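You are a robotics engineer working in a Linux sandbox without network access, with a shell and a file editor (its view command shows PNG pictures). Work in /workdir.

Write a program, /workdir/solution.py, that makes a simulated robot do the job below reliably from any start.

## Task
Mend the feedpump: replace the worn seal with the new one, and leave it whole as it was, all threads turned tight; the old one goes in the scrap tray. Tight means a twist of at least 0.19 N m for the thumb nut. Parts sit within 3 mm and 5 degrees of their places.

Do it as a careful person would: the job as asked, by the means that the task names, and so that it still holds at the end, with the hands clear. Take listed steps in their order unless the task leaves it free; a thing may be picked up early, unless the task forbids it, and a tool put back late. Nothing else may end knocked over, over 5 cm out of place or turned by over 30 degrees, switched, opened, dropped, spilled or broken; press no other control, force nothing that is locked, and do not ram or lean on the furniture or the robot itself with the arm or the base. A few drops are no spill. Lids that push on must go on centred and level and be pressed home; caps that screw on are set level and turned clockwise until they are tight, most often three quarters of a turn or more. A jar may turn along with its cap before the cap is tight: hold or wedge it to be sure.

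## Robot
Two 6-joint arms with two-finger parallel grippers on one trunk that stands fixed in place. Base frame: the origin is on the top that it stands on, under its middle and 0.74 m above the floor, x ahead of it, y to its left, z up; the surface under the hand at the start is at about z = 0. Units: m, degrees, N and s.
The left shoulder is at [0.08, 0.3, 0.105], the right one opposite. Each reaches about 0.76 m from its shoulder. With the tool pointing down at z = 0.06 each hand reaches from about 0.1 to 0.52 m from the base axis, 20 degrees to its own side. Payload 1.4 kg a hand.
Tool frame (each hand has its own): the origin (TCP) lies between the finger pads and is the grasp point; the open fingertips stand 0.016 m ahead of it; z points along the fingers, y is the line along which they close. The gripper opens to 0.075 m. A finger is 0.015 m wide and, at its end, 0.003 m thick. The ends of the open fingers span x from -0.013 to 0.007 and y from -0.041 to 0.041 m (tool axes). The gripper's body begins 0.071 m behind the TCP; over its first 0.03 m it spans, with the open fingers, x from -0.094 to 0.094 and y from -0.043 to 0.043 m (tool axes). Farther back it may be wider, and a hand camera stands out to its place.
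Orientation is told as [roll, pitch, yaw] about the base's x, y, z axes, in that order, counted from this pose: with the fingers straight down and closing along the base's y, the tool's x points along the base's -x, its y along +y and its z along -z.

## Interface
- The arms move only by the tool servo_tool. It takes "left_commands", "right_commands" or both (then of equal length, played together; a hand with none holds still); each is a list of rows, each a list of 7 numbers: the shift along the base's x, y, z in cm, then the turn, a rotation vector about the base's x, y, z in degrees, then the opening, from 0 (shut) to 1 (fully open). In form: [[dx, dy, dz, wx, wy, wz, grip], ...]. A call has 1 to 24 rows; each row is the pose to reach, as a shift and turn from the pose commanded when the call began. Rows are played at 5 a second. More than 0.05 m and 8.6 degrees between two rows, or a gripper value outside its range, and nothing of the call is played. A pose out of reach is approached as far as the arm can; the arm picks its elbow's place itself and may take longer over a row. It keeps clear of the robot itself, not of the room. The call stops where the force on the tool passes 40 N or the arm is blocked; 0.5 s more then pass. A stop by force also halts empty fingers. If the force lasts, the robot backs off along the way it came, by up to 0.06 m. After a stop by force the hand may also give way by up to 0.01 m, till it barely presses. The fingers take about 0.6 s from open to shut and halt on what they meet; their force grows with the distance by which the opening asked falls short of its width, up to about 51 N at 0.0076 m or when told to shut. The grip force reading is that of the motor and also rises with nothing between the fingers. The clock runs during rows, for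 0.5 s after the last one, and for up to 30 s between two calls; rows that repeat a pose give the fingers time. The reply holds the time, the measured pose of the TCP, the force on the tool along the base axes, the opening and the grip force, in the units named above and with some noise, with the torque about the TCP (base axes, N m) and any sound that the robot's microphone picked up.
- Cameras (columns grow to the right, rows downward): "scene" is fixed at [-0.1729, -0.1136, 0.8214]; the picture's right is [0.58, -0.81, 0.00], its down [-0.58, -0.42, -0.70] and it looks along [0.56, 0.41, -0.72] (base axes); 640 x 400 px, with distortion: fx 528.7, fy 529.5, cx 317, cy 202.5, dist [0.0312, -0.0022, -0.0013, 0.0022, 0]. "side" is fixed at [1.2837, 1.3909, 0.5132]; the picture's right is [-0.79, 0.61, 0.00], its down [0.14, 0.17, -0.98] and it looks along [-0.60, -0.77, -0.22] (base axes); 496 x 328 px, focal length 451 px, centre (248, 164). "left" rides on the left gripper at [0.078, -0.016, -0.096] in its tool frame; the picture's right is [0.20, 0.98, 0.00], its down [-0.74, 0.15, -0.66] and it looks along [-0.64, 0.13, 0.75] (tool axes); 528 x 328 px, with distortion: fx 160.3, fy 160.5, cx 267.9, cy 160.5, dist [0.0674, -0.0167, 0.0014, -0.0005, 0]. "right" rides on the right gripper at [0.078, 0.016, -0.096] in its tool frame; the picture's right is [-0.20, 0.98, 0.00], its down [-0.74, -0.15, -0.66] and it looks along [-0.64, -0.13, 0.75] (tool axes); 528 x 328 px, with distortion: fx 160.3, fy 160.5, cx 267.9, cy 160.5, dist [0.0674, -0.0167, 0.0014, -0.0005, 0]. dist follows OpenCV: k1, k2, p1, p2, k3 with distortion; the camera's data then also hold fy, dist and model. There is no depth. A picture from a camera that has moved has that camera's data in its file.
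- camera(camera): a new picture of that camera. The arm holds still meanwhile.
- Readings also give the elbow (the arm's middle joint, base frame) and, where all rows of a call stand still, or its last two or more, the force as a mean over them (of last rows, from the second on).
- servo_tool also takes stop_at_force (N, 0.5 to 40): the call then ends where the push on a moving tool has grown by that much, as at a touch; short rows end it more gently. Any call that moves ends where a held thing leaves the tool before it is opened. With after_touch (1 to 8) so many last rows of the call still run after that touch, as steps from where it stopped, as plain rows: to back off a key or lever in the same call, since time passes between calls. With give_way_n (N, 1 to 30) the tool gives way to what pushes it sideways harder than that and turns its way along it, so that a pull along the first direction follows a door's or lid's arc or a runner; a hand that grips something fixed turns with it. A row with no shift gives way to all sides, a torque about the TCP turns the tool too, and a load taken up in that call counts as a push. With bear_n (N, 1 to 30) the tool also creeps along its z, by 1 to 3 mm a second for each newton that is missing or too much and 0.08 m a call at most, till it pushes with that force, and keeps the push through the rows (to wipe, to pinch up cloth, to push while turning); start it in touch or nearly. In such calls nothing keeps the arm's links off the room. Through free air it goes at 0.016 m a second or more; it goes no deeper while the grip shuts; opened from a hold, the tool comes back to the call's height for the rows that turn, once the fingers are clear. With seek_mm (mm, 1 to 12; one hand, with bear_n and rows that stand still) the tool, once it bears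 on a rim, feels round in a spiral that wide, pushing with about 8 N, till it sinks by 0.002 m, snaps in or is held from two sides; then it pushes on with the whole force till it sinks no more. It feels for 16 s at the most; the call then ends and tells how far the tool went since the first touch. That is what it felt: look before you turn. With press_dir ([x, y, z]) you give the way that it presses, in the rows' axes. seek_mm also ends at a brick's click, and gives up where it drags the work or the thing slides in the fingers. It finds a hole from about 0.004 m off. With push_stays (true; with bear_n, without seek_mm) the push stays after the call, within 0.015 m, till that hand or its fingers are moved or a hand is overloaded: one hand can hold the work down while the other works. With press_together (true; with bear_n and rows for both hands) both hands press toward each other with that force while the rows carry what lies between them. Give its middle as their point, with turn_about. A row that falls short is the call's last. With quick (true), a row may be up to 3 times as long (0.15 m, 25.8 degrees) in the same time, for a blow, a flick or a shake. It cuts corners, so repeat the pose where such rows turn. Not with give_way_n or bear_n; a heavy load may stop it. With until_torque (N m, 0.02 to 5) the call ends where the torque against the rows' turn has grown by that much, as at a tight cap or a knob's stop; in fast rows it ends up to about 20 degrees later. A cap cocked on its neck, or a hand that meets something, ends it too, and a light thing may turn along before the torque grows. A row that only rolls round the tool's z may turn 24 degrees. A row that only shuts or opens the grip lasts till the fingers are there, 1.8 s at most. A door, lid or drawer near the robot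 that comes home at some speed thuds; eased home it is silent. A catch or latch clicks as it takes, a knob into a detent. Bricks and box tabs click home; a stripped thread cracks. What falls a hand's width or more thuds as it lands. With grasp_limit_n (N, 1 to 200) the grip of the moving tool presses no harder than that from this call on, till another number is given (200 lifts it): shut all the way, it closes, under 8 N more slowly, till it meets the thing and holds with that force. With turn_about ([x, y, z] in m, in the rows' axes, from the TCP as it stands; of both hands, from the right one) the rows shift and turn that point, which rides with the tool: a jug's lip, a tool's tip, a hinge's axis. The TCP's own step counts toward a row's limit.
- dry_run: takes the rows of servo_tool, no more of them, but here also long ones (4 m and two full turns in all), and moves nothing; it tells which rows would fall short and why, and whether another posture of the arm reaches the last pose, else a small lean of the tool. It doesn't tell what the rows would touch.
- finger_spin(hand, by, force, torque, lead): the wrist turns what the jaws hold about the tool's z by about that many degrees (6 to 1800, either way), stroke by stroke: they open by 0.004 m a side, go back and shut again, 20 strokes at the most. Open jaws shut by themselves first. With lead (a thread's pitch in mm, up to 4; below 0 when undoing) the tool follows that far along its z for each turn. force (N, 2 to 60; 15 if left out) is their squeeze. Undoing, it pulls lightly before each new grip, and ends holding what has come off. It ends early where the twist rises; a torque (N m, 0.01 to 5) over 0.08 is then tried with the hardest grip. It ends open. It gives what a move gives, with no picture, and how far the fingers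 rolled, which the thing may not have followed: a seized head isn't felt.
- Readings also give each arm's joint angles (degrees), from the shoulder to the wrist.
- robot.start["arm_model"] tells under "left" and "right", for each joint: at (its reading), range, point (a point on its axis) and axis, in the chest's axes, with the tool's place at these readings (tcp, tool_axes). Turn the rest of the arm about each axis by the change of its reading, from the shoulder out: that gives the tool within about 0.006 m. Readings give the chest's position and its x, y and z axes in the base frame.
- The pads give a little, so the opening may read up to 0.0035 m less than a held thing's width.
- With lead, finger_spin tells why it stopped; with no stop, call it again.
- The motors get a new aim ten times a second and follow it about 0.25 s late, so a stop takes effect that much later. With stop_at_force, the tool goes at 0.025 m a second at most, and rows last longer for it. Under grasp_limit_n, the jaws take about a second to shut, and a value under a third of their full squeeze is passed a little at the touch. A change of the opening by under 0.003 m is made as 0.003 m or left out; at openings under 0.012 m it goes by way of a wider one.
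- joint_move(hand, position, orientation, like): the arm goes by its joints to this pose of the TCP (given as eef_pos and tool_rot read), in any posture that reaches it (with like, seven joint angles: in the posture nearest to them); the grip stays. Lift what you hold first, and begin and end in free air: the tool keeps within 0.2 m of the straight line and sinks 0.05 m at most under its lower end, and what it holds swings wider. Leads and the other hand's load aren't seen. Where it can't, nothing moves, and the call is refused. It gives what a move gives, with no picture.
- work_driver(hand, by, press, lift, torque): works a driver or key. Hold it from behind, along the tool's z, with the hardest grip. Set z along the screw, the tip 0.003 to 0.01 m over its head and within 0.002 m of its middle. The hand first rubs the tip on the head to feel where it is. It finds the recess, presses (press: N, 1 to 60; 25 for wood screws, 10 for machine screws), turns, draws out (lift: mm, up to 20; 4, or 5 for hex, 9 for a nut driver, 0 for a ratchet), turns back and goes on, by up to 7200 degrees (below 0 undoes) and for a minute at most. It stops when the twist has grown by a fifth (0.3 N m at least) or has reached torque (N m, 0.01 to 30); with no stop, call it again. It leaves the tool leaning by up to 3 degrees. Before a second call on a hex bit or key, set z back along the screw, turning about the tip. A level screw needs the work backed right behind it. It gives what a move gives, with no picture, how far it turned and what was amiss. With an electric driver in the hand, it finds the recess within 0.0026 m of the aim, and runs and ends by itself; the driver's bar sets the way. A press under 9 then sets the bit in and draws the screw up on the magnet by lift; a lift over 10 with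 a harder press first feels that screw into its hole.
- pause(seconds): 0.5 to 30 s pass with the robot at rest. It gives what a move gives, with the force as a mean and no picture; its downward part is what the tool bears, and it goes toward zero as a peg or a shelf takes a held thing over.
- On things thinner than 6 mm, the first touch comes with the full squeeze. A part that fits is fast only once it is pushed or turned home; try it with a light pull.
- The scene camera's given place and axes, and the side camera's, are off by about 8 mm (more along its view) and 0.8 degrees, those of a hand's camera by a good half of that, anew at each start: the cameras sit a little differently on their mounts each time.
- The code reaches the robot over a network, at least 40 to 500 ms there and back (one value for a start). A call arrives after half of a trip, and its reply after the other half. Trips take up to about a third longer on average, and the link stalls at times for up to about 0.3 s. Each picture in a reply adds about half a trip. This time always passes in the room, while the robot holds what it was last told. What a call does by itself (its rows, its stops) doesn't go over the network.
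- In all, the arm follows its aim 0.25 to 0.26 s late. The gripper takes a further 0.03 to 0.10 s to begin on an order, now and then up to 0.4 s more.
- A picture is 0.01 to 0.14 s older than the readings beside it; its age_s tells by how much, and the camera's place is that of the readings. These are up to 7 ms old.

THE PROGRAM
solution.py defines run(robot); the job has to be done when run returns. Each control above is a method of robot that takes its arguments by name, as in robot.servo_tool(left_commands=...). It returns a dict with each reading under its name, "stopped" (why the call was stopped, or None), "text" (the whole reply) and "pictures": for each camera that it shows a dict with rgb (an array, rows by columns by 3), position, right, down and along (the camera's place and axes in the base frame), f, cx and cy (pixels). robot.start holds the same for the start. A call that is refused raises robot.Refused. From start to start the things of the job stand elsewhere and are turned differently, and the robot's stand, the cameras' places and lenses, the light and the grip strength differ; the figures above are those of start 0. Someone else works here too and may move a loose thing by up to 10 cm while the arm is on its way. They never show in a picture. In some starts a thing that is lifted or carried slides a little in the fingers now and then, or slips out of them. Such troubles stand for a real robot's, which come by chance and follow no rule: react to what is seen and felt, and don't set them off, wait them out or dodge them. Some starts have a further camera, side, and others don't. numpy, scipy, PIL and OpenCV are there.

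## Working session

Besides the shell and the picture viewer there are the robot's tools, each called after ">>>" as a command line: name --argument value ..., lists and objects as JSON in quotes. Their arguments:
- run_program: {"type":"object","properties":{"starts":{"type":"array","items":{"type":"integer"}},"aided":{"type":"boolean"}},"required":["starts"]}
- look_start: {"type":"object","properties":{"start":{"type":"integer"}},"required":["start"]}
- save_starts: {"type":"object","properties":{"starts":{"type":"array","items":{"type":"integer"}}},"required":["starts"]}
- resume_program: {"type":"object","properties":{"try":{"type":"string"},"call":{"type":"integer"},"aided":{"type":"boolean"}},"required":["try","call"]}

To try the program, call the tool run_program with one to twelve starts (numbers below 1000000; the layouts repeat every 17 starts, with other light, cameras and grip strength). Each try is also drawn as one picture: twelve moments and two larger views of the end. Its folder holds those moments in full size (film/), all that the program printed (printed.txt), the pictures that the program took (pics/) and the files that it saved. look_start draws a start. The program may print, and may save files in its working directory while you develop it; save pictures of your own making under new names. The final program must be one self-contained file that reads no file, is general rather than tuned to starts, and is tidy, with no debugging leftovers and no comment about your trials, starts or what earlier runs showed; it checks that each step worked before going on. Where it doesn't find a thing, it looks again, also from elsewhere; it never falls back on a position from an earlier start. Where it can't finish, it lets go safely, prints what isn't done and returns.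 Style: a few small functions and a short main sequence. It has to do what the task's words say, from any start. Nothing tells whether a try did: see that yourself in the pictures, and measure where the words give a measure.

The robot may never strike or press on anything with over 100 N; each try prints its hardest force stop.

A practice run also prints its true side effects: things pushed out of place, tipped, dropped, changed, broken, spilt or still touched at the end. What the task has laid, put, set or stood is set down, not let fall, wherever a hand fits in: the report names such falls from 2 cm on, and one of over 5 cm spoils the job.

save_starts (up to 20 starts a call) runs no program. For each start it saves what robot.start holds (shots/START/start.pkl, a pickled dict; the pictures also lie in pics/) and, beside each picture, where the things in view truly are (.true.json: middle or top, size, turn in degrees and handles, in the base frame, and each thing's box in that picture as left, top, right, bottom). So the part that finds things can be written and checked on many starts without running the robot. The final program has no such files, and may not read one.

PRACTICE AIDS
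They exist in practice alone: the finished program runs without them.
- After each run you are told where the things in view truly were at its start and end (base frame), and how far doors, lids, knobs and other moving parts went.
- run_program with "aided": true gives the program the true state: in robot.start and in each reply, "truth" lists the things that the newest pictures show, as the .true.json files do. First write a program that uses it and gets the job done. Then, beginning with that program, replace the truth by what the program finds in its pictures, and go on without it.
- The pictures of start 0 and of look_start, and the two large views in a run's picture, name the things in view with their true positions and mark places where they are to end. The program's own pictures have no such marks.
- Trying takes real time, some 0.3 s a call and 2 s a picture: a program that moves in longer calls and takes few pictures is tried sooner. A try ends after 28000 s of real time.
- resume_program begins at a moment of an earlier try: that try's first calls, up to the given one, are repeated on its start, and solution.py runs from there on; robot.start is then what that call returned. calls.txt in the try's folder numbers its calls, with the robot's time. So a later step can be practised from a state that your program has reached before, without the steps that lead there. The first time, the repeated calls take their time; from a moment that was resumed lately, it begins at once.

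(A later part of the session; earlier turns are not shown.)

>>> run_program --starts '[34,36,37,38,39,42,43,44,45,47]' --aided true

```text
start 34: the program ran to its end; ended at 1318 s after 399 calls; force stops 0; side effects: none; picture: runs/035_start34/film.png
truly, at the start (base frame, m): wash block middle [0.392, 0.272, 0.054], turned -135.0 degrees; new seal middle [0.455, 0.177, 0.005], turned 20.0 degrees; pump head middle [0.392, 0.272, 0.082], turned -135.0 degrees; clamp bar middle [0.392, 0.272, 0.107], turned -135.0 degrees; thumb nut middle [0.412, 0.292, 0.117], turned -135.0 degrees; thumb nut middle [0.373, 0.252, 0.117], turned -135.0 degrees; pmp scrap top [0.251, 0.131, 0.004], turned -135.0 degrees; scrap tray middle [0.251, 0.131, 0.013], turned -135.0 degrees; leaflet middle [0.572, -0.001, 0.133], turned -152.0 degrees
truly, at the end (base frame, m): wash block middle [0.392, 0.272, 0.054], turned -135.0 degrees; support ring middle [0.392, 0.272, 0.066], turned -135.0 degrees; new seal middle [0.455, 0.177, 0.005], turned 20.0 degrees; seal collar middle [0.392, 0.272, 0.085], turned -132.0 degrees; pump head middle [0.408, 0.458, 0.02], turned -135.0 degrees; clamp bar middle [0.266, 0.344, 0.005], turned -135.0 degrees; thumb nut middle [0.325, 0.401, 0.007], turned 119.0 degrees; thumb nut middle [0.463, 0.4, 0.007], turned 120.0 degrees; worn seal middle [0.392, 0.272, 0.075], turned -135.0 degrees; pmp scrap top [0.251, 0.131, 0.004], turned -135.0 degrees; leaflet middle [0.572, -0.001, 0.133], turned -152.0 degrees; scrap tray middle [0.251, 0.131, 0.013], turned -135.0 degrees
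cycle: the held thing left the tool (injected)
cycle: the held thing left the tool (injected)
cycle: the held thing left the tool (injected)
cycle: the held thing left the tool (injected)
cycle: the held thing left the tool (injected)

start 36: the program ran to its end; ended at 3427 s after 659 calls; force stops 0; side effects: none; picture: runs/035_start36/film.png
truly, at the start (base frame, m): wash block middle [0.322, 0.202, 0.054], turned -135.0 degrees; new seal middle [0.343, 0.349, 0.005], turned 82.0 degrees; pump head middle [0.322, 0.202, 0.082], turned -135.0 degrees; clamp bar middle [0.322, 0.202, 0.107], turned -135.0 degrees; thumb nut middle [0.342, 0.221, 0.117], turned -135.0 degrees; thumb nut middle [0.302, 0.182, 0.117], turned -135.0 degrees; pmp scrap top [0.18, 0.06, 0.004], turned -135.0 degrees; scrap tray middle [0.18, 0.06, 0.013], turned -135.0 degrees; leaflet middle [0.591, -0.003, 0.133], turned -122.0 degrees
truly, at the end (base frame, m): wash block middle [0.322, 0.202, 0.054], turned -135.0 degrees; support ring middle [0.322, 0.202, 0.066], turned -135.0 degrees; new seal middle [0.343, 0.349, 0.005], turned 82.0 degrees; seal collar middle [0.322, 0.202, 0.085], turned -135.0 degrees; pump head middle [0.268, 0.432, 0.02], turned -135.0 degrees; clamp bar middle [0.218, 0.274, 0.005], turned 148.0 degrees; thumb nut middle [0.437, 0.288, 0.007], turned 145.0 degrees; thumb nut middle [0.254, 0.331, 0.007], turned 136.0 degrees; pmp scrap top [0.18, 0.06, 0.004], turned -135.0 degrees; scrap tray middle [0.18, 0.06, 0.013], turned -135.0 degrees; leaflet middle [0.591, -0.003, 0.133], turned -122.0 degrees
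cycle: the held thing left the tool (injected)
cycle: the held thing left the tool (injected)
cycle: the fingers find no way to the clamp bar
cycle: the fingers find no way to the clamp bar
cycle: the fingers find no way to the clamp bar
cycle: the fingers find no way to the clamp bar
cycle: the fingers find no way to the clamp bar

start 37: the program ran to its end; ended at 1434 s after 397 calls; force stops 0; side effects: none; picture: runs/035_start37/film.png
truly, at the start (base frame, m): wash block middle [0.357, 0.237, 0.054], turned -135.0 degrees; new seal middle [0.437, 0.362, 0.005], turned 142.0 degrees; pump head middle [0.357, 0.237, 0.082], turned -135.0 degrees; clamp bar middle [0.357, 0.237, 0.106], turned -135.0 degrees; thumb nut middle [0.377, 0.257, 0.117], turned -136.0 degrees; thumb nut middle [0.337, 0.217, 0.117], turned -135.0 degrees; pmp scrap top [0.216, 0.095, 0.004], turned -135.0 degrees; leaflet middle [0.595, 0.077, 0.133], turned -146.0 degrees; scrap tray middle [0.216, 0.095, 0.013], turned -135.0 degrees
truly, at the end (base frame, m): wash block middle [0.357, 0.237, 0.054], turned -135.0 degrees; support ring middle [0.357, 0.237, 0.066], turned -135.0 degrees; new seal middle [0.437, 0.362, 0.005], turned 142.0 degrees; seal collar middle [0.357, 0.237, 0.085], turned -135.0 degrees; pump head middle [0.359, 0.444, 0.02], turned -136.0 degrees; clamp bar middle [0.2, 0.22, 0.005], turned -136.0 degrees; thumb nut middle [0.231, 0.307, 0.007], turned 130.0 degrees; thumb nut middle [0.289, 0.37, 0.007], turned -172.0 degrees; worn seal middle [0.357, 0.237, 0.075], turned -135.0 degrees; pmp scrap top [0.216, 0.095, 0.004], turned -135.0 degrees; scrap tray middle [0.216, 0.095, 0.013], turned -135.0 degrees; leaflet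 middle [0.595, 0.077, 0.133], turned -146.0 degrees
cycle: the held thing left the tool (injected)
cycle: the held thing left the tool (injected)
cycle: the held thing left the tool (injected)
cycle: the held thing left the tool (injected)
cycle: the held thing left the tool (injected)

start 38: the program ran to its end; ended at 3234 s after 701 calls; force stops 2, the hardest at 50 N; side effects: none; picture: runs/035_start38/film.png
truly, at the start (base frame, m): wash block middle [0.322, 0.202, 0.054], turned -135.0 degrees; new seal middle [0.478, 0.231, 0.005], turned 175.0 degrees; pump head middle [0.322, 0.202, 0.082], turned -135.0 degrees; clamp bar middle [0.322, 0.202, 0.107], turned -135.0 degrees; thumb nut middle [0.342, 0.221, 0.117], turned -135.0 degrees; thumb nut middle [0.302, 0.182, 0.117], turned -135.0 degrees; pmp scrap top [0.18, 0.06, 0.004], turned -135.0 degrees; leaflet middle [0.532, -0.002, 0.133], turned -138.0 degrees; scrap tray middle [0.18, 0.06, 0.013], turned -135.0 degrees
truly, at the end (base frame, m): wash block middle [0.321, 0.201, 0.054], turned -134.0 degrees; new seal middle [0.478, 0.231, 0.005], turned 175.0 degrees; pump head middle [0.517, 0.503, 0.02], turned -151.0 degrees; clamp bar middle [0.18, 0.199, 0.005], turned -136.0 degrees; thumb nut middle [0.254, 0.328, 0.007], turned 135.0 degrees; thumb nut middle [0.395, 0.331, 0.007], turned -171.0 degrees; pmp scrap top [0.18, 0.06, 0.004], turned -135.0 degrees; leaflet middle [0.548, -0.021, 0.133], turned -139.0 degrees; scrap tray middle [0.18, 0.06, 0.013], turned -135.0 degrees
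cycle: the held thing left the tool (injected)
cycle: the held thing left the tool (injected)
cycle: the held thing left the tool (injected)
cycle: the held thing left the tool (injected)
cycle: something is in the hand's way
cycle: stopped in row 9 (left hand): the force on the tool passed its limit at 50 N (the readings are from after the stop); the commanded pose is now the measured one
cycle: something is in the hand's way
cycle: the fingers missed the pump head
cycle: stopped in row 6 (left hand): the force on the tool passed its limit at 40 N (the readings are from after the stop); the commanded pose is now the measured one

start 39: the program ran to its end; ended at 1817 s after 405 calls; force stops 0; side effects: pmp head is still touched; pmp scrap is still touched; picture: runs/035_start39/film.png
truly, at the start (base frame, m): wash block middle [0.322, 0.202, 0.054], turned -135.0 degrees; new seal middle [0.423, 0.25, 0.005], turned 78.0 degrees; pump head middle [0.322, 0.202, 0.082], turned -135.0 degrees; clamp bar middle [0.322, 0.202, 0.107], turned -135.0 degrees; thumb nut middle [0.342, 0.221, 0.117], turned -135.0 degrees; thumb nut middle [0.302, 0.182, 0.117], turned -135.0 degrees; pmp scrap top [0.18, 0.06, 0.004], turned -135.0 degrees; leaflet middle [0.506, -0.03, 0.133], turned -145.0 degrees; scrap tray middle [0.18, 0.06, 0.013], turned -135.0 degrees
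truly, at the end (base frame, m): wash block middle [0.322, 0.201, 0.054], turned -135.0 degrees; new seal middle [0.423, 0.25, 0.005], turned 78.0 degrees; pump head middle [0.048, 0.133, 0.035], turned 165.0 degrees; clamp bar middle [0.14, 0.224, 0.013], turned -163.0 degrees; thumb nut middle [0.227, 0.343, 0.007], turned 135.0 degrees; thumb nut middle [0.396, 0.33, 0.007], turned 146.0 degrees; pmp scrap top [0.18, 0.061, 0.004], turned -134.0 degrees; scrap tray middle [0.18, 0.061, 0.013], turned -134.0 degrees; leaflet middle [0.506, -0.03, 0.133], turned -145.0 degrees
cycle: the held thing left the tool (injected)
cycle: the fingers missed the clamp bar
cycle: the hand finds no clear way
cycle: the hand finds no clear way
cycle: the hand finds no clear way
cycle: the hand finds no clear way
cycle: the held thing left the tool (injected)
cycle: something is in the hand's way
cycle: something is in the hand's way
cycle: something is in the hand's way
cycle: the pump head would not stand there
cycle: the pump head would not stand there

start 42: the program ran to its end; ended at 1398 s after 375 calls; force stops 0; side effects: pmp head is still touched; picture: runs/035_start42/film.png
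truly, at the start (base frame, m): wash block middle [0.357, 0.308, 0.054], turned -135.0 degrees; new seal middle [0.314, 0.423, 0.005], turned -97.0 degrees; pump head middle [0.357, 0.308, 0.082], turned -135.0 degrees; clamp bar middle [0.357, 0.308, 0.107], turned -135.0 degrees; thumb nut middle [0.377, 0.327, 0.117], turned -135.0 degrees; thumb nut middle [0.337, 0.288, 0.117], turned -135.0 degrees; pmp scrap top [0.216, 0.166, 0.004], turned -135.0 degrees; scrap tray middle [0.216, 0.166, 0.013], turned -135.0 degrees; leaflet middle [0.504, 0.001, 0.133], turned -127.0 degrees
truly, at the end (base frame, m): wash block middle [0.357, 0.307, 0.054], turned -135.0 degrees; support ring middle [0.357, 0.307, 0.066], turned -135.0 degrees; new seal middle [0.313, 0.427, 0.005], turned -97.0 degrees; seal collar middle [0.357, 0.307, 0.085], turned -135.0 degrees; pump head middle [0.206, 0.459, 0.062], turned -166.0 degrees; clamp bar middle [0.52, 0.435, 0.005], turned -156.0 degrees; thumb nut middle [0.23, 0.384, 0.007], turned 135.0 degrees; worn seal middle [0.357, 0.307, 0.075], turned -135.0 degrees; pmp scrap top [0.216, 0.166, 0.004], turned -135.0 degrees; scrap tray middle [0.216, 0.166, 0.013], turned -135.0 degrees; leaflet middle [0.504, 0.001, 0.133], turned -127.0 degrees
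cycle: the held thing left the tool (injected)
cycle: the held thing left the tool (injected)
cycle: the held thing left the tool (injected)
cycle: the pump head would not stand there
cycle: the pump head would not stand there
cycle: something is in the hand's way
cycle: something is in the hand's way
cycle: something is in the hand's way

start 43: the program ran to its end; ended at 1450 s after 332 calls; force stops 0; side effects: none; picture: runs/035_start43/film.png
truly, at the start (base frame, m): wash block middle [0.322, 0.202, 0.054], turned -135.0 degrees; new seal middle [0.485, 0.246, 0.005], turned -46.0 degrees; pump head middle [0.322, 0.202, 0.082], turned -135.0 degrees; clamp bar middle [0.322, 0.202, 0.107], turned -135.0 degrees; thumb nut middle [0.342, 0.221, 0.117], turned -135.0 degrees; thumb nut middle [0.302, 0.182, 0.117], turned -135.0 degrees; pmp scrap top [0.18, 0.06, 0.004], turned -135.0 degrees; scrap tray middle [0.18, 0.06, 0.013], turned -135.0 degrees; leaflet middle [0.552, -0.043, 0.133], turned -145.0 degrees
truly, at the end (base frame, m): 
cycle: the held thing left the tool (injected)
aside: stopped in row 10 (left hand): the held thing left the tool; the commanded pose is now the measured one
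cycle: the held thing left the tool (injected)

start 44: the program ran to its end; ended at 1258 s after 357 calls; force stops 0; side effects: pmp head is still touched; picture: runs/035_start44/film.png
truly, at the start (base frame, m): wash block middle [0.322, 0.343, 0.054], turned -135.0 degrees; new seal middle [0.251, 0.38, 0.005], turned -42.0 degrees; pump head middle [0.322, 0.343, 0.082], turned -135.0 degrees; clamp bar middle [0.322, 0.343, 0.106], turned -135.0 degrees; thumb nut middle [0.342, 0.363, 0.117], turned -135.0 degrees; thumb nut middle [0.302, 0.323, 0.117], turned -135.0 degrees; pmp scrap top [0.18, 0.202, 0.004], turned -135.0 degrees; leaflet middle [0.439, 0.111, 0.133], turned -116.0 degrees; scrap tray middle [0.18, 0.202, 0.013], turned -135.0 degrees
truly, at the end (base frame, m): wash block middle [0.322, 0.343, 0.054], turned -135.0 degrees; support ring middle [0.322, 0.343, 0.066], turned -135.0 degrees; new seal middle [0.262, 0.381, 0.005], turned -27.0 degrees; seal collar middle [0.322, 0.343, 0.085], turned -135.0 degrees; pump head middle [0.147, 0.471, 0.032], turned -162.0 degrees; clamp bar middle [0.357, 0.515, 0.005], turned -135.0 degrees; thumb nut middle [0.257, 0.474, 0.007], turned 153.0 degrees; thumb nut middle [0.398, 0.469, 0.007], turned 128.0 degrees; worn seal middle [0.322, 0.343, 0.075], turned -135.0 degrees; pmp scrap top [0.18, 0.202, 0.004], turned -135.0 degrees; scrap tray middle [0.18, 0.202, 0.013], turned -135.0 degrees; leaflet middle [0.439, 0.111, 0.133], turned -116.0 degrees
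cycle: the held thing left the tool (injected)
cycle: the held thing left the tool (injected)
cycle: the held thing left the tool (injected)
cycle: the pump head would not stand there
cycle: the pump head would not stand there
cycle: the pump head would not stand there
cycle: the pump head would not stand there
cycle: there is no room for the pump head

start 45: the program ran to its end; ended at 1576 s after 468 calls; force stops 0; side effects: none; picture: runs/035_start45/film.png
truly, at the start (base frame, m): wash block middle [0.357, 0.237, 0.054], turned -135.0 degrees; new seal middle [0.506, 0.493, 0.005], turned -143.0 degrees; pump head middle [0.357, 0.237, 0.082], turned -135.0 degrees; clamp bar middle [0.357, 0.237, 0.107], turned -135.0 degrees; thumb nut middle [0.377, 0.257, 0.117], turned -135.0 degrees; thumb nut middle [0.337, 0.217, 0.117], turned -135.0 degrees; pmp scrap top [0.216, 0.095, 0.004], turned -135.0 degrees; scrap tray middle [0.216, 0.095, 0.013], turned -135.0 degrees; leaflet middle [0.504, -0.015, 0.133], turned -115.0 degrees
truly, at the end (base frame, m): wash block middle [0.357, 0.237, 0.054], turned -135.0 degrees; support ring middle [0.357, 0.237, 0.066], turned -135.0 degrees; new seal middle [0.506, 0.493, 0.005], turned -143.0 degrees; seal collar middle [0.357, 0.237, 0.085], turned -135.0 degrees; pump head middle [0.375, 0.429, 0.02], turned -136.0 degrees; clamp bar middle [0.216, 0.267, 0.005], turned -136.0 degrees; thumb nut middle [0.288, 0.369, 0.007], turned -165.0 degrees; thumb nut middle [0.429, 0.37, 0.007], turned 176.0 degrees; worn seal middle [0.357, 0.237, 0.075], turned -135.0 degrees; pmp scrap top [0.216, 0.095, 0.004], turned -135.0 degrees; leaflet middle [0.504, -0.015, 0.133], turned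 -115.0 degrees; scrap tray middle [0.216, 0.095, 0.013], turned -135.0 degrees
cycle: the held thing left the tool (injected)
cycle: the held thing left the tool (injected)
cycle: the held thing left the tool (injected)
cycle: the held thing left the tool (injected)
cycle: the held thing left the tool (injected)

start 47: the program ran to its end; ended at 1514 s after 443 calls; force stops 0; side effects: none; picture: runs/035_start47/film.png
truly, at the start (base frame, m): wash block middle [0.322, 0.202, 0.054], turned -135.0 degrees; new seal middle [0.395, 0.182, 0.005], turned -101.0 degrees; pump head middle [0.322, 0.202, 0.082], turned -135.0 degrees; clamp bar middle [0.322, 0.202, 0.107], turned -135.0 degrees; thumb nut middle [0.342, 0.221, 0.117], turned -135.0 degrees; thumb nut middle [0.302, 0.182, 0.117], turned -135.0 degrees; pmp scrap top [0.18, 0.06, 0.004], turned -135.0 degrees; scrap tray middle [0.18, 0.06, 0.013], turned -135.0 degrees; leaflet middle [0.587, -0.019, 0.133], turned -122.0 degrees
truly, at the end (base frame, m): wash block middle [0.322, 0.202, 0.054], turned -135.0 degrees; support ring middle [0.322, 0.202, 0.066], turned -135.0 degrees; new seal middle [0.395, 0.182, 0.005], turned -101.0 degrees; seal collar middle [0.322, 0.202, 0.085], turned -135.0 degrees; pump head middle [0.492, 0.348, 0.02], turned -135.0 degrees; clamp bar middle [0.182, 0.2, 0.005], turned -135.0 degrees; thumb nut middle [0.254, 0.337, 0.007], turned 104.0 degrees; thumb nut middle [0.396, 0.331, 0.007], turned -175.0 degrees; worn seal middle [0.322, 0.202, 0.075], turned -135.0 degrees; pmp scrap top [0.18, 0.06, 0.004], turned -135.0 degrees; leaflet middle [0.587, -0.019, 0.133], turned -122.0 degrees; scrap tray middle [0.18,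 0.06, 0.013], turned -135.0 degrees
cycle: the held thing left the tool (injected)
cycle: the held thing left the tool (injected)
cycle: the held thing left the tool (injected)
cycle: the pump head would not stand there
cycle: the held thing left the tool (injected)
cycle: stopped in row 4 (left hand): the arm was blocked; the commanded pose is now the measured one
cycle: the held thing left the tool (injected)
```

```bash
cd /workdir && cat dev.json && cat build.sh && wc -l p*.py && ls old && ls runs 2>/dev/null | tail -5; ls
```

```text
{"code":"/workdir/tmp/x3.py","cycles":{"clamp bar":2,"pump head":3},"calls":500}
cat p1_shapes.py p2_view.py p3_things.py p4_arm.py p5_job.py > solution.py
[ "$1" = final ] || cat p9_dev.py >> solution.py
python3 -c "import ast;ast.parse(open('solution.py').read())"
  167 p1_shapes.py
  179 p2_view.py
  100 p3_things.py
  229 p4_arm.py
  844 p5_job.py
  139 p9_dev.py
 1658 total
an1.py
an2.py
ba0.py
ba1.py
ba2.py
devlib.py
dv.py
exp.py
fing0.py
fing1.py
m_arm.py
m_cal.py
m_kin.py
v019
v024
v026
v033
v034
v_core.py
v_grip.py
v_pump.py
v_view.py
x_dev.py
x_ops.py
035_start42
035_start43
035_start44
035_start45
035_start47
build.sh
dev.json
mont.py
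old
p1_shapes.py
p2_view.py
p3_things.py
p4_arm.py
p5_job.py
p9_dev.py
pics
runs
shots
solution.py
start0
tmp
```

```bash
cd /workdir && cat p5_job.py
```

```text
# ---------------------------------------------------------------- seeing and moving about the bench

ROUND_THE_PUMP = [(0, -120, 0), (-130, -50, 0), (130, -50, 0), (-130, 70, 0), (110, 70, 0), (0, 0, 0), (-90, -210, 0), (90, -210, 0)]
CLEAR_HEIGHT, ALL_ROUND = 185, range(0, 360, 30)
BALANCE_TILTS = (52, 108)
LIFTS = (0, 10, 20, 35, 50, 70, 90, 110, 130, 155, 180)


def upright(T, height=0):
    return pose((*T[:2, 3], height), Z * np.degrees(np.arctan2(T[1, 0], T[0, 0])))


def level(ways, T):
    """Ways along level axes, told in the frame of a thing at pose T."""
    return np.kron(np.eye(2), (inv(upright(T)) @ T)[:3, :3].T) @ ways


def tilt(T):
    return np.degrees(np.arccos(np.clip(T[2, 2], -1, 1)))


def best(options, default=None):
    """Out of pairs of an option and its score, the one with the highest score."""
    return max(options, key=lambda option: option[1], default=default)


def likeliest(views, solids, poses):
    """Out of poses at which solids look much alike, the one that fits the pictures best."""
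    return max(poses, key=lambda T: sum(fit(view, solids, T, freedom(0.5))[1] + sum(view.tints(solids, T)) for view in views))


class Bench:
    """What stands where, and the arm that works among it."""

    def __init__(self, robot):
        self.robot, self.arms = robot, [Arm(robot, hand) for hand in ("left", "right")]
        self.arm = self.held = self.grip = self.rest = None
        self.pump = Thing("pump", PUMP, ALL_ROUND)
        self.tray = Thing("scrap tray", TRAY, range(0, 90, 30))
        self.nuts = [Part("thumb nut", NUT, {(0, 90): 0.95, (0, 180): 1.25}, 26, (x, 0, 117.4), STUD_TOP, thread=6.4) for x in STUDS]
        self.bar = Part("clamp bar", BAR, {(90, 0): 0.95}, 26, Z * 102.1, STUD_TOP, 4, (15, 25), ALL_ROUND)
        self.head = Part("pump head", HEAD, dict.fromkeys([(0, 0), (0, 180), (0, 90), (0, -90), (64, 0), (-64, 0)], 1.15),
                         40, Z * 62.2, STUD_TOP, 27, (20, 30), ALL_ROUND)
        self.collar = Part("seal collar", COLLAR, {(0, 90): 0.95}, 22, Z * 80, PLUNGER_TOP)
        self.worn_seal = Part("worn seal", WORN_SEAL, {(0, 90): 0.95}, 21, Z * 70, PLUNGER_TOP)
        self.new_seal = Part("new seal", NEW_SEAL, {(0, 90): 0.95}, 21, Z * 70, PLUNGER_TOP, berth=55)
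        self.leaflet = Thing("leaflet", LEAFLET, berth=40)
        self.things, self.obstacles = [self.pump, self.tray, self.new_seal], []
        self.set_fitted([self.worn_seal, self.collar, self.head, self.bar, *self.nuts])

    def set_fitted(self, parts):
        self.fitted = parts
        self.pump.solids = PUMP + POSTS + BOLTS + [solid for part in parts for solid in part.seated]

    def remove(self, part):
        self.things, part.may_hang = [thing for thing in self.things if thing is not part], False
        self.set_fitted([other for other in self.fitted if other is not part])

    def lose(self, part, near, may_hang):
        self.remove(part)
        self.things.append(part)
        self.held, part.at, part.last_at, part.may_hang = None, None, near, may_hang

    def hand(self, tool, opening):
        """The gripper and what it holds, as (solids, pose), with the tool at this pose."""
        return [(gripper(round(opening)), tool)] + ([(self.held.solids, tool @ inv(self.grip))] if self.held else [])

    @property
    def pace(self):
        return 10 if self.held else 30

    def held_at(self):
        return self.arm.tool @ inv(self.grip)

    def others(self, but=None):
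        return [(thing.solids, thing.at) for thing in self.things + self.obstacles if thing.at is not None and thing is not but]

    def room(self, hand, but=None):
        """The free space round the hand. A part that was lost over the pump may hang anywhere on its post."""
        missing = [([part.envelope], self.pump.at) for part in self.things if part.may_hang and part.at is None]
        return min(gap_between(*mine, *other) for mine in hand for other in self.others(but) + missing)

    def on_post(self, thing, T):
        return isinstance(thing, Part) and apart(T, self.pump.at @ thing.seat) < 12 and T[2, 3] > thing.home[2, 3] - 4

    def at_seat(self, part, T):
        above = (carry(T, part.middle) - carry(part.seat, part.middle))[2]
        return self.on_post(part, T) and above < 4 and (tilt(T) < 12 or part not in self.nuts)

    def askew(self, thing, T):
        return tilt(T) > 6 or (T - self.laid(thing, T))[2, 3] > 10

    def floor(self, T):
        """The pump's plate or the tray's floor, if one of them is under this pose."""
        return next((base.solids[0] for base in (self.pump, self.tray)
                     if base.at is not None and base.solids[0].gap(carry(inv(base.at), [(*T[:2, 3], 2)])) < 0), None)

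    def laid(self, thing, T):
        """Pose T, set upright on what is under it."""
        floor = isinstance(thing, Part) and self.floor(T)
        return upright(T, floor.corners[:, 2].max() if floor else 0)

    def finger_room(self, part, at, grip, opening):
        """The room round the hand in a grip on a part at this pose. What lies lower than the fingertips does not count."""
        tips = lowest(gripper(0), at @ grip) + 1.5
        tall = [([solid for solid in solids if carry(T, solid.corners)[:, 2].max() > tips], T) for solids, T in self.others(part)]
        return min(gap_between(gripper(width), raised(at @ grip, up), solids, T)
                   for solids, T in tall if solids for width, up in [(opening, 0), (opening, 12), (min(opening, part.width), 0)])

    def vacant(self, thing, T):
        """Tells whether a thing could lie at this pose without being inside one that it cannot have pushed away."""
        core = carry(T, np.vstack([share * thing.solids[0].corners + (1 - share) * thing.middle for share in (0, 0.3, 0.6)]))
        light = POSTS if thing.round else POSTS + LEAFLET + NUT + COLLAR + NEW_SEAL
        return all(solid.gap(carry(inv(U), core)) > 0 for solids, U in self.others(thing) for solid in solids if solid not in light)

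    def marked(self, view, thing, rest, turns, near):
        """Poses of a thing that lies as in `rest`, with one of its colours on a patch in the picture: a list for each patch."""
        spots = [[] for _ in range(8)]
        for solid in thing.painted:
            mark = carry(rest, solid.middle)
            for poses, spot in zip(spots, view.patches(solid, mark[2], near)):
                turned = [self.laid(thing, spot @ pose(turn=Z * turn) @ pose(-mark)) @ rest for turn in turns]
                poses += [T for T in turned if len(view.unhidden(solid.corners, thing.solids, T))]
        return [poses for poses in spots if poses]

    def hanging(self, part):
        """Poses of a part that has caught on a post."""
        posts, holes = ([part.seat[0, 3]], [0]) if part.round else [(0, *STUDS)] * 2
        heights = np.arange(part.post, part.seat[2, 3] + 4, -max(8, part.height / 2.5))
        return [self.pump.at @ pose((post, 0, height), Z * turn) @ pose(X * hole) for post, hole, height, turn in product(posts, holes, heights, part.turns)]

    def guesses(self, view, thing, near):
        """Rough poses of a thing that is somewhere near a place, in groups: the poses, how uncertain they are, how usual."""
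        for tip, usual in thing.tips.items():
            rest = thing.tipped(tip)
            spots = self.marked(view, thing, rest, ALL_ROUND if 90 in tip else thing.turns, near)
            for group in [spots[:1], spots[1:2], spots[2:]] if thing.round and 90 in tip else [spots]:
                yield sum(group, []), level(freedom((12, 12, 1), (0.3, 0.3, 15)), rest), usual
            if len(thing.tips) > 1 and not thing.round and not any(tip):
                yield sum(spots, []), freedom((12, 12, 4), 10, thing.middle), 0.85
            if thing.may_hang and thing is not self.head and tip[1] != 90:
                deck = max((part.seat[2, 3] + part.height for part in self.fitted if not part.round), default=BLOCK_TOP)
                lying = [self.pump.at @ pose((x, y, deck), Z * turn) @ rest for x, y, turn in product(range(-30, 31, 10), (-12, 0, 12), thing.turns)]
                yield lying, freedom((6, 6, 2), 8, thing.middle), 0.9
        if thing.may_hang:
            yield [self.pump.at @ thing.seat], freedom(2), 1.1
            yield self.hanging(thing), freedom((3, 3, 5), (15, 15, 10), thing.middle), 0.85

    def shown(self, view, thing, T):
        """How far a picture would show a thing at this pose, from 0 to 1; 0 also where there is no room for it."""
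        edges = len(view.edges(thing.solids, T)) / len(thing.solids[0].lines)
        return min(3 * edges - 0.6, 1) if edges > 0.2 and (self.on_post(thing, T) or self.vacant(thing, T)) else 0

    def tint(self, view, thing, T):
        """How well the colours suit a thing at this pose. The dark holes of a part do not show while it is on the studs."""
        return min(1, 2.5 * max(view.tints(thing.solids, T, holes=not self.on_post(thing, T)), default=1))

    def evidence(self, view, thing, T, share):
        return share * self.tint(view, thing, T) * self.shown(view, thing, T)

    def sightings(self, view, thing, near):
        """The poses at which a picture may show a thing: each with how clearly it does so, and how usual that pose is."""
        found = [(T, self.evidence(view, thing, T, share), usual) for starts, ways, usual in self.guesses(view, thing, near)
                 for T, share in find(view, thing.solids, starts, ways, most=4)]
        return [one for one in found if one[1] > thing.least_fit]

    def frame(self, view, tool):
        view.eye = tool @ self.arm.mount
        view.screens = self.hand(tool, self.arm.width) + self.others()
        return view

    def look(self):
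        return self.frame(self.arm.look(), self.arm.tool)

    def fit_pump(self, view, T):
        """The likeliest fit of the pump close to pose T, out of several, since its nested edges also fit a little way off."""
        def merit(found):
            off = difference(inv(found[0]) @ tool, inv(T) @ tool) / np.repeat([1.5, 0.35], 3)
            return found[1] - min(0.06, 0.005 * off @ off)

        solids, tool = self.pump.solids, self.arm.tool
        ways = freedom(1.5, 0.4, (inv(T) @ tool)[:3, 3])
        fits = [fit(view, solids, T @ pose(shift), ways) for shift in (0 * X, *(3 * np.eye(3)), *(-3 * np.eye(3)))]
        return max(fits + [follow(view, solids, T, ways)], key=merit)

    def shows_pump(self, view, T, share):
        return share > GOOD_FIT and len(view.edges(self.pump.solids, T)) > 200

    def see_pump(self):
        """Corrects the arm by the pump in a new picture."""
        arm, pump = self.arm, self.pump
        arm.bias = np.zeros(6)
        view = self.look()
        seen, share = self.fit_pump(view, pump.at)
        shifted, better = find(view, pump.solids, [pump.at], freedom((8, 8, 1), (0.3, 0.3, 3)))[0]
        if share < 0.38 or better > share + 0.08 and apart(shifted, seen) > 3:
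            arm.rise(30)
            self.measure_pump()
            raise Setback("the pump was not where it had been")
        arm.bias = difference(pump.at @ inv(seen) @ arm.tool, arm.tool)
        return self.frame(view, arm.tool)

    def spot_pump(self):
        """Finds the pump roughly, with any camera. While none shows it, the hands draw back and turn, one at a time."""
        for swing, arm in product((0, 70, -70, 0), self.arms):
            views = [View(self.robot.camera(camera=name)["pictures"][name]) for name in self.robot.start["pictures"]]
            found = [(T, share * min(1, len(view.edges(self.pump.solids, T)) / 500))
                     for view in views for T, share, _ in self.sightings(view, self.pump, np.eye(4))]
            if found:
                self.pump.at = upright(best(found)[0])
                return
            arm.rise(CLEAR_HEIGHT - arm.tool[2, 3])
            arm.move(arm.leaned(arm.above(arm.chain.shoulder + 220 * X, CLEAR_HEIGHT, swing)))
        raise Setback("the pump is nowhere to be seen")

    def measure_pump(self):
        """Looks at the pump from several sides, which also tells how the arm is off."""
        arm, pump, views, survey = self.arm, self.pump, [], None
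        for back, height, swing in [(50, 185, 0), (20, 170, 60), (0, 160, 0), (20, 165, -60), (0, 158, -100), (0, 158, 100)]:
            self.travel(self.over_pump(back, height, swing), 12 if views else 25)
            view, starts = self.look(), [pump.at]
            if not views:
                starts += [upright(T) for T, *_ in self.sightings(view, pump, pump.at)[:1]]
                starts += [T @ HALF_TURN for T in starts]
            rough = [find(view, pump.solids, [T], freedom(8, 3, (inv(T) @ view.eye)[:3, 3]))[0] for T in starts]
            seen, share = best(self.fit_pump(view, T) for T in (best(rough)[0], pump.at))
            if self.shows_pump(view, seen, share):
                survey = survey or Survey(arm, upright(seen))
                pump.at = survey.add(inv(seen) @ arm.tool)
                views.append(view)
        if len(views) < 4:
            raise Setback("the hand camera does not see the pump well")
        tools = [pump.at @ tool for _, tool in survey.sightings]
        pump.at = likeliest(list(map(self.frame, views, tools)), pump.solids, [pump.at, pump.at @ HALF_TURN])
        return list(map(self.frame, views, tools))

    def find_leaflet(self, views):
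        """Finds the leaflet, which leans behind the pump, as a sheet that is brighter than what surrounds it."""
        left, top_left, _, right, top_right, _ = LEAFLET[0].corners
        rim = np.vstack([segment(a, b, 15) for a, b in [(top_left, left), (left, right), (right, top_right)]])
        inward = np.cross(unit(np.cross(X, top_left - left)), rim[:, 3:])
        probes = np.array([[rim[:, :3] + side * mm * inward for mm in (3, 10, 30, 70)] for side in (1, -1)])
        greys = np.array([view.rgb.mean(axis=-1) for view in views])
        paper = np.clip(5 * (greys / np.median(greys, axis=(1, 2), keepdims=True) - 1.1), 0, 1)

        def place(values):
            return self.pump.at @ pose((*values[:2], 0), Z * values[2])

        def contrast(values):
            points, total = carry(place(values), probes), 0
            for view, image in zip(views, paper):
                pixels = view.project(points)
                inside, outside = view.look_up(image, pixels)
                total += (inside - outside)[((pixels > 0) & (pixels < view.size)).all(axis=(0, 3))].sum()
            return total / len(views) / len(rim)
        found = differential_evolution(lambda values: -contrast(values), [(-250, 250), (80, 400), (-40, 40)], strategy="rand1bin", popsize=20, seed=0, polish=False)
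        self.leaflet.at = place(found.x) if -found.fun > 0.4 else None

    def lookouts(self, place):
        """New pictures of a place from three sides, each from as low as there is room."""
        arm, pump = self.arm, self.pump
        for swing in (0, 90, -90):
            tools = (arm.leaned(arm.above(place, height, swing)) for height in range(80, 241, 20))
< truncated lines 266-508 >
...he held part to above a place, and looks whether it has slid down in the fingers on the way."""
        arm, part = self.arm, self.held
        slides = np.arange(0, part.height - 10, 6)
        self.travel(arm.leaned(raised(at @ self.grip, 10 + max(slides, default=0))))
        self.still_held()
        if len(slides) > 1:
            view, ways = self.look(), freedom((2, 1, 3), (1, 3, 1))
            view.screens = view.screens[:1]
            fits = [follow(view, part.solids, raised(self.held_at(), -slide), ways) for slide in slides]
            seen, share = best(fits)
            if share > max(GOOD_FIT, fits[0][1] + 0.1) or share > GOOD_FIT and norm((seen - self.held_at())[:3, 3]) > 4:
                self.grip = inv(seen) @ arm.tool

    def let_go(self):
        arm, part = self.arm, self.held
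        arm.open(arm.width + 13)
        self.held = None
        arm.rise(part.height + 12)

    def leave_fitted(self):
        self.set_fitted(self.fitted + [self.held])
        self.let_go()

    def grasp(self, part):
        """Takes hold of a part that rests on the pump."""
        arm, fitted = self.arm, self.fitted
        self.set_fitted([other for other in fitted if other is not part])
        grip = self.best_grip(part, self.pump.at @ part.seat, 3.5, part.post + 12 - part.seat[2, 3])
        self.set_fitted(fitted)
        self.approach(arm.leaned(raised(self.pump.at @ part.seat @ grip, part.height + 10)), part.width + 12)
        self.see_pump()
        arm.settle(self.pump.at @ part.seat @ grip, 1.5, pace=8)
        self.hold(part, self.pump.at @ part.seat)

    def shove(self, part, grips, shift):
        """Lowers the shut fingers to the best of these poses on a part, moves them by shift, and looks where the part went."""
        arm = self.arm
        grip = max(grips, key=lambda grip: sum(self.comfort(part, pose(k * shift) @ part.at, grip, 0, 20) for k in (0, 1)))
        self.approach(arm.leaned(raised(part.at @ grip, 25)), 0)
        if self.look_at(part, 4):
            arm.touch_down(part.at @ grip, 5)
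            arm.move(pose(shift) @ arm.pose_at(arm.aim), pace=4)
            arm.rise(25)
            self.hunt(part, pose(shift) @ part.at)

    def drag_clear(self, part):
        """Presses on a part that lies too close to something, and slides it into the open."""
        def gain(shift):
            gaps = np.array([self.room([(part.solids, pose(k * shift) @ part.at)], part) for k in (0, 0.1, 0.25, 0.5, 0.75, 1)])
            return min(gaps[-1], 30) + 10 * (gaps.min() - gaps[0]) + gaps[1] - norm(shift) / 30

        shift = max((spot[:3] for length in (30, 60) for spot in circle(length, 0 * Z, 24)), key=gain)
        self.shove(part, [part.grip(20, turn, part.height - 3) @ pose(-2.5 * X) for turn in range(0, 360, 15)], shift)

    def topple(self, part):
        """Pushes over a part that lies on its side."""
        corners, facing = carry(part.at, part.solids[0].corners), unit(part.at[:3, 2] * (X + Y))
        middle = corners.mean(axis=0) * (X + Y)
        spot = middle + facing * (((corners - middle) @ facing).max() + 9) + Z * (corners[:, 2].max() - 6)
        heading = np.degrees(np.arctan2(facing[1], facing[0]))
        tools = [pose(spot, Z * (heading + turn)) @ DOWN @ pose(-FINGERTIP * Z) for turn in (90, -90, 60, -60, 120, -120, 0)]
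        self.shove(part, [inv(part.at) @ self.arm.leaned(tool) for tool in tools], 8 * Z - 44 * facing)

    def pick_up(self, part):
        """Takes a part off the bench, with the fingertips down on the bench so that its height in them is known."""
        arm, hover, opening = self.arm, part.height + 15, part.width + 12
        for _ in range(6):
            self.retrieve(part)
            grip = self.best_grip(part, part.at, 0, hover)
            suits = min(self.comfort(part, part.at, grip, opening, hover), self.best_seating(part, grip)[1])
            if self.finger_room(part, part.at, grip, opening) < 3 or suits < -20:
                (self.drag_clear if part.post == PLUNGER_TOP else self.put_right)(part)
                continue
            self.approach(arm.leaned(raised(part.at @ grip, hover)), opening)
            if self.look_at(part, 8) and self.finger_room(part, part.at, grip, opening) > 0.5:
                break
        else:
            raise Setback(f"the fingers find no way to the {part.name}")
        floor = arm.touch_down(part.at @ grip)
        part.at, view = raised(part.at, floor), self.look()
        view.shaded = True
        seen = self.check(part, view, 3)
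        at, part.at = part.at, self.laid(part, part.at)
        if not seen or abs(floor) > 10:
            part.misses.append(arm.tool)
            raise Setback(f"the fingers did not get down beside the {part.name}")
        arm.ease(raised(at @ grip, -1))
        self.hold(part, at)

    def set_down(self, part, at):
        arm = self.arm
        self.bring(raised(at, 5))
        arm.settle(arm.pose_at(arm.aim), 3)
        self.still_held()
        if abs(arm.touch_down(at @ self.grip)) > 12:
            self.obstacles.append(Thing("uneven spot", part.solids, at=at))
            raise Setback(f"the {part.name} would not stand there")
        self.still_held()
        part.at = upright(self.held_at(), at[2, 3]) if tilt(at) < 6 else self.held_at()
        self.things.append(part)
        self.let_go()

    def put_right(self, part):
        """Takes a part that has fallen onto its seat or lies askew or cramped, and puts it down in the open, turned toward upright."""
        arm = self.arm
        if self.at_seat(part, part.at):
            self.free(part)
        elif choice := self.righting(part):
            grip, opening, rest = choice
            self.approach(arm.leaned(raised(part.at @ grip, part.height + 20)), opening)
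            if not self.look_at(part, 6):
                return
            arm.touch_down(part.at @ grip, 5)
            self.hold(part, part.at, slack=10)
            self.rest = rest
        else:
            return (self.topple if self.askew(part, part.at) else self.drag_clear)(part)
        self.lift()
        self.set_down(part, self.free_spot(part))
        self.hunt(part, part.at)

    def align(self, part, over):
        """Brings the held part to a pose on the pump, by pictures that show both."""
        arm, grip = self.arm, self.grip
        ways = freedom((2, 2, 0.1), (1, 1, 0)) if part.round else freedom((2, 2, 1), 1.5)
        for _ in range(4):
            arm.settle(arm.leaned(self.pump.at @ over @ self.grip), 1.2)
            self.still_held()
            view = self.see_pump()
            at, share = follow(view, part.solids, arm.tool @ inv(grip), ways)
            if share > GOOD_FIT:
                self.grip = inv(at) @ arm.tool
            if apart(self.held_at(), self.pump.at @ over) < 1.2:
                break

    def put_on(self, part):
        """Sets the held part over its post and lowers it till it rests."""
        arm = self.arm
        seat = inv(self.pump.at) @ self.best_seating(part, self.grip)[0]
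        over = raised(seat, part.post + 3 - seat[2, 3])
        self.bring(self.pump.at @ over)
        for x, y in FEELING:
            self.align(part, pose((x, y, 0)) @ over)
            down = arm.leaned(self.pump.at @ pose((x, y, -10)) @ over @ self.grip)
            arm.ease(down, pace=5)
            if self.held_at()[2, 3] > part.post - 3.5:
                arm.rub(down)
            self.still_held()
            above = self.held_at()[2, 3] - part.post
            if above < -3.5:
                break
            self.grip = raised(self.grip, np.clip(above, -1, 6))
        else:
            raise Setback(f"the {part.name} did not go on")
        height = arm.touch_down(self.pump.at @ seat @ self.grip, 10)
        self.still_held()
        if abs(height) > 2.5:
            raise Setback(f"the {part.name} did not come to rest at its seat")
        self.leave_fitted()

    def round_nut(self, nut, swings, height=TURNING_HEIGHT):
        """The joint angles that turn the hand about a nut through these swings, following its thread."""
        arm, centre = self.arm, (self.pump.at @ nut.seat)[:3, 3]
        return [arm.angles_for(arm.leaned(arm.above(centre, height + swing / 200, swing), 0.5)) for swing in swings]

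    def surround(self, nut, swing):
        """Puts the open fingers round a nut."""
        arm = self.arm
        self.approach(arm.leaned(raised(arm.pose_at(self.round_nut(nut, [swing])[0]), 24)), 38)
        self.see_pump()
        arm.settle(arm.pose_at(self.round_nut(nut, [swing])[0]), 1.5)

    def spin(self, nut, sense, torques):
        """Turns a nut fast, up or down, one stroke for each of the torques, till the twist passes one of them."""
        arm = self.arm
        self.surround(nut, -sense * SWEEP)
        way = self.round_nut(nut, sense * np.linspace(-SWEEP, SWEEP, 10))
        for torque in torques:
            arm.play(way[:1] + way, [38] + [20] * 10, quick=True, until_torque=torque)
            if arm.stopped:
                arm.open(38)
                break
            arm.play(way[-1:] + way[::-1], [38] * 11, quick=True)
        arm.back_off()

    def comes_off(self, nut):
        """Pulls lightly at a nut. Keeps hold of it if it follows."""
        arm = self.arm
        self.grasp(nut)
        arm.ease(arm.leaned(raised(arm.pose_at(arm.aim), 11)), pace=6)
        self.still_held()
        if self.held_at()[2, 3] < nut.seat[2, 3] + 5:
            self.leave_fitted()
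        return self.held is nut

    def unscrew(self, nut):
        """Turns a nut up till it comes off, and ends holding it."""
        for _ in range(6):
            if nut in self.fitted:
                self.spin(nut, 1, [LOOSENING] + [SNUG] * 14)
            if self.comes_off(nut):
                return
        raise Setback("a thumb nut does not come off")

    def twist_home(self, nut):
        """Turns a nut down slowly with the hardest grip. Tells whether the twist rose to a tight one."""
        arm = self.arm
        for torque in TIGHT:
            self.surround(nut, 40)
            arm.shut()
            gripped = arm.width > nut.width - 4
            arm.play(self.round_nut(nut, np.arange(40, -41, -5)), until_torque=torque)
            stopped = arm.stopped
            arm.open(38)
            arm.back_off()
            if stopped:
                break
        return gripped and "torque" in stopped

    def stands_proud(self, nut):
        """Tells by a picture whether there is a gap between a nut and the bar."""
        view = self.see_pump()
        view.screens = self.hand(self.arm.tool, self.arm.width)
        home = self.pump.at @ nut.home
        at, share = find(view, nut.solids[:1], [raised(home, 3)], freedom((0.3, 0.3, 3)))[0]
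        return share > GOOD_FIT and (at - home)[2, 3] > 3

    def free(self, part):
        (self.unscrew if part in self.nuts else self.grasp)(part)

    def take(self, part):
        if part in self.things:
            self.pick_up(part)
        elif part in self.fitted:
            self.free(part)
        self.lift()

    def put_aside(self, part):
        if part not in self.things:
            self.take(part)
            self.set_down(part, self.free_spot(part))

    def scrap(self, part):
        arm, tray = self.arm, self.tray
        if part in self.things and self.floor(part.at) is tray.solids[0]:
            return
        self.take(part)
        for _ in range(3):
            self.travel(arm.leaned(raised(self.best_turn(part, self.laid(part, tray.at), self.grip, 60)[0] @ self.grip, 70)))
            if self.look_at(tray, 8):
                return self.set_down(part, self.best_turn(part, self.laid(part, tray.at), self.grip, 60)[0])
        raise Setback("the scrap tray does not stay put")

    def fit(self, part):
        if part not in self.fitted:
            self.take(part)
            self.put_on(part)

    def tighten(self, nut):
        self.fit(nut)
        for _ in range(6):
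            if self.twist_home(nut) and not self.stands_proud(nut):
                return
            self.spin(nut, -1, [SNUG] * 16)
        raise Setback("a thumb nut does not get tight")

    def withdraw(self):
        self.travel(self.over_pump(70))

    def get_clear(self):
        """Gets the hand free and clear after a setback."""
        arm, part = self.arm, self.held
        if self.slipped():
            self.lose(part, self.held_at(), may_hang=True)
        elif part and self.at_seat(part, self.held_at()):
            self.leave_fitted()
        elif part:
            self.put_aside(part)
            self.lose(part, part.at, may_hang=False)
        arm.open(np.clip(1.3 * arm.width, 38, FULL_OPENING))
        arm.back_off()

    def retrieve(self, thing):
        """Finds a thing if it is missing, and puts it right if it does not stand on the bench."""
        if thing.at is None:
            self.hunt(thing, thing.last_at)
        for _ in range(5):
            if not self.askew(thing, thing.at):
                return
            self.put_right(thing)
        raise Setback(f"the {thing.name} does not stand upright")

    def recover(self):
        if self.arm:
            self.get_clear()
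            for thing in [thing for thing in self.things if thing.last_at is not None]:
                self.retrieve(thing)

    def give_up(self):
        """Puts down what the hand holds, and takes the hand away."""
        if self.arm:
            self.get_clear()
            self.withdraw()

    def steps(self):
        first, second = self.nuts
        return ([("find the things", self.begin)]
                + [(f"take off the {part.name}", partial(self.put_aside, part)) for part in (first, second, self.bar, self.head, self.collar)]
                + [("scrap the worn seal", partial(self.scrap, self.worn_seal))]
                + [(f"fit the {part.name}", partial(self.fit, part)) for part in (self.new_seal, self.collar, self.head, self.bar)]
                + [("screw on a thumb nut", partial(self.tighten, nut)) for nut in (second, first)]
                + [("tighten a thumb nut again", partial(self.tighten, nut)) for nut in (second, first)]
                + [("take the hand away", self.withdraw)])


def attempt(job, name, step):
    """Tries a step till it works, a few times at most."""
    for tries in range(6):
        try:
            if tries and step != job.give_up:
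                job.recover()
            step()
            return True
        except (Setback, job.robot.Refused) as why:
            print(f"{name}: {why}")
    return False


def run(robot):
    job = Job(robot)
    steps = job.steps()
    for k, (name, step) in enumerate(steps):
        if not attempt(job, name, step):
            attempt(job, "let go", job.give_up)
            print("Not done:", ", ".join(name for name, _ in steps[k:]))
            return
    print("The pump has its new seal and is whole again.")
```

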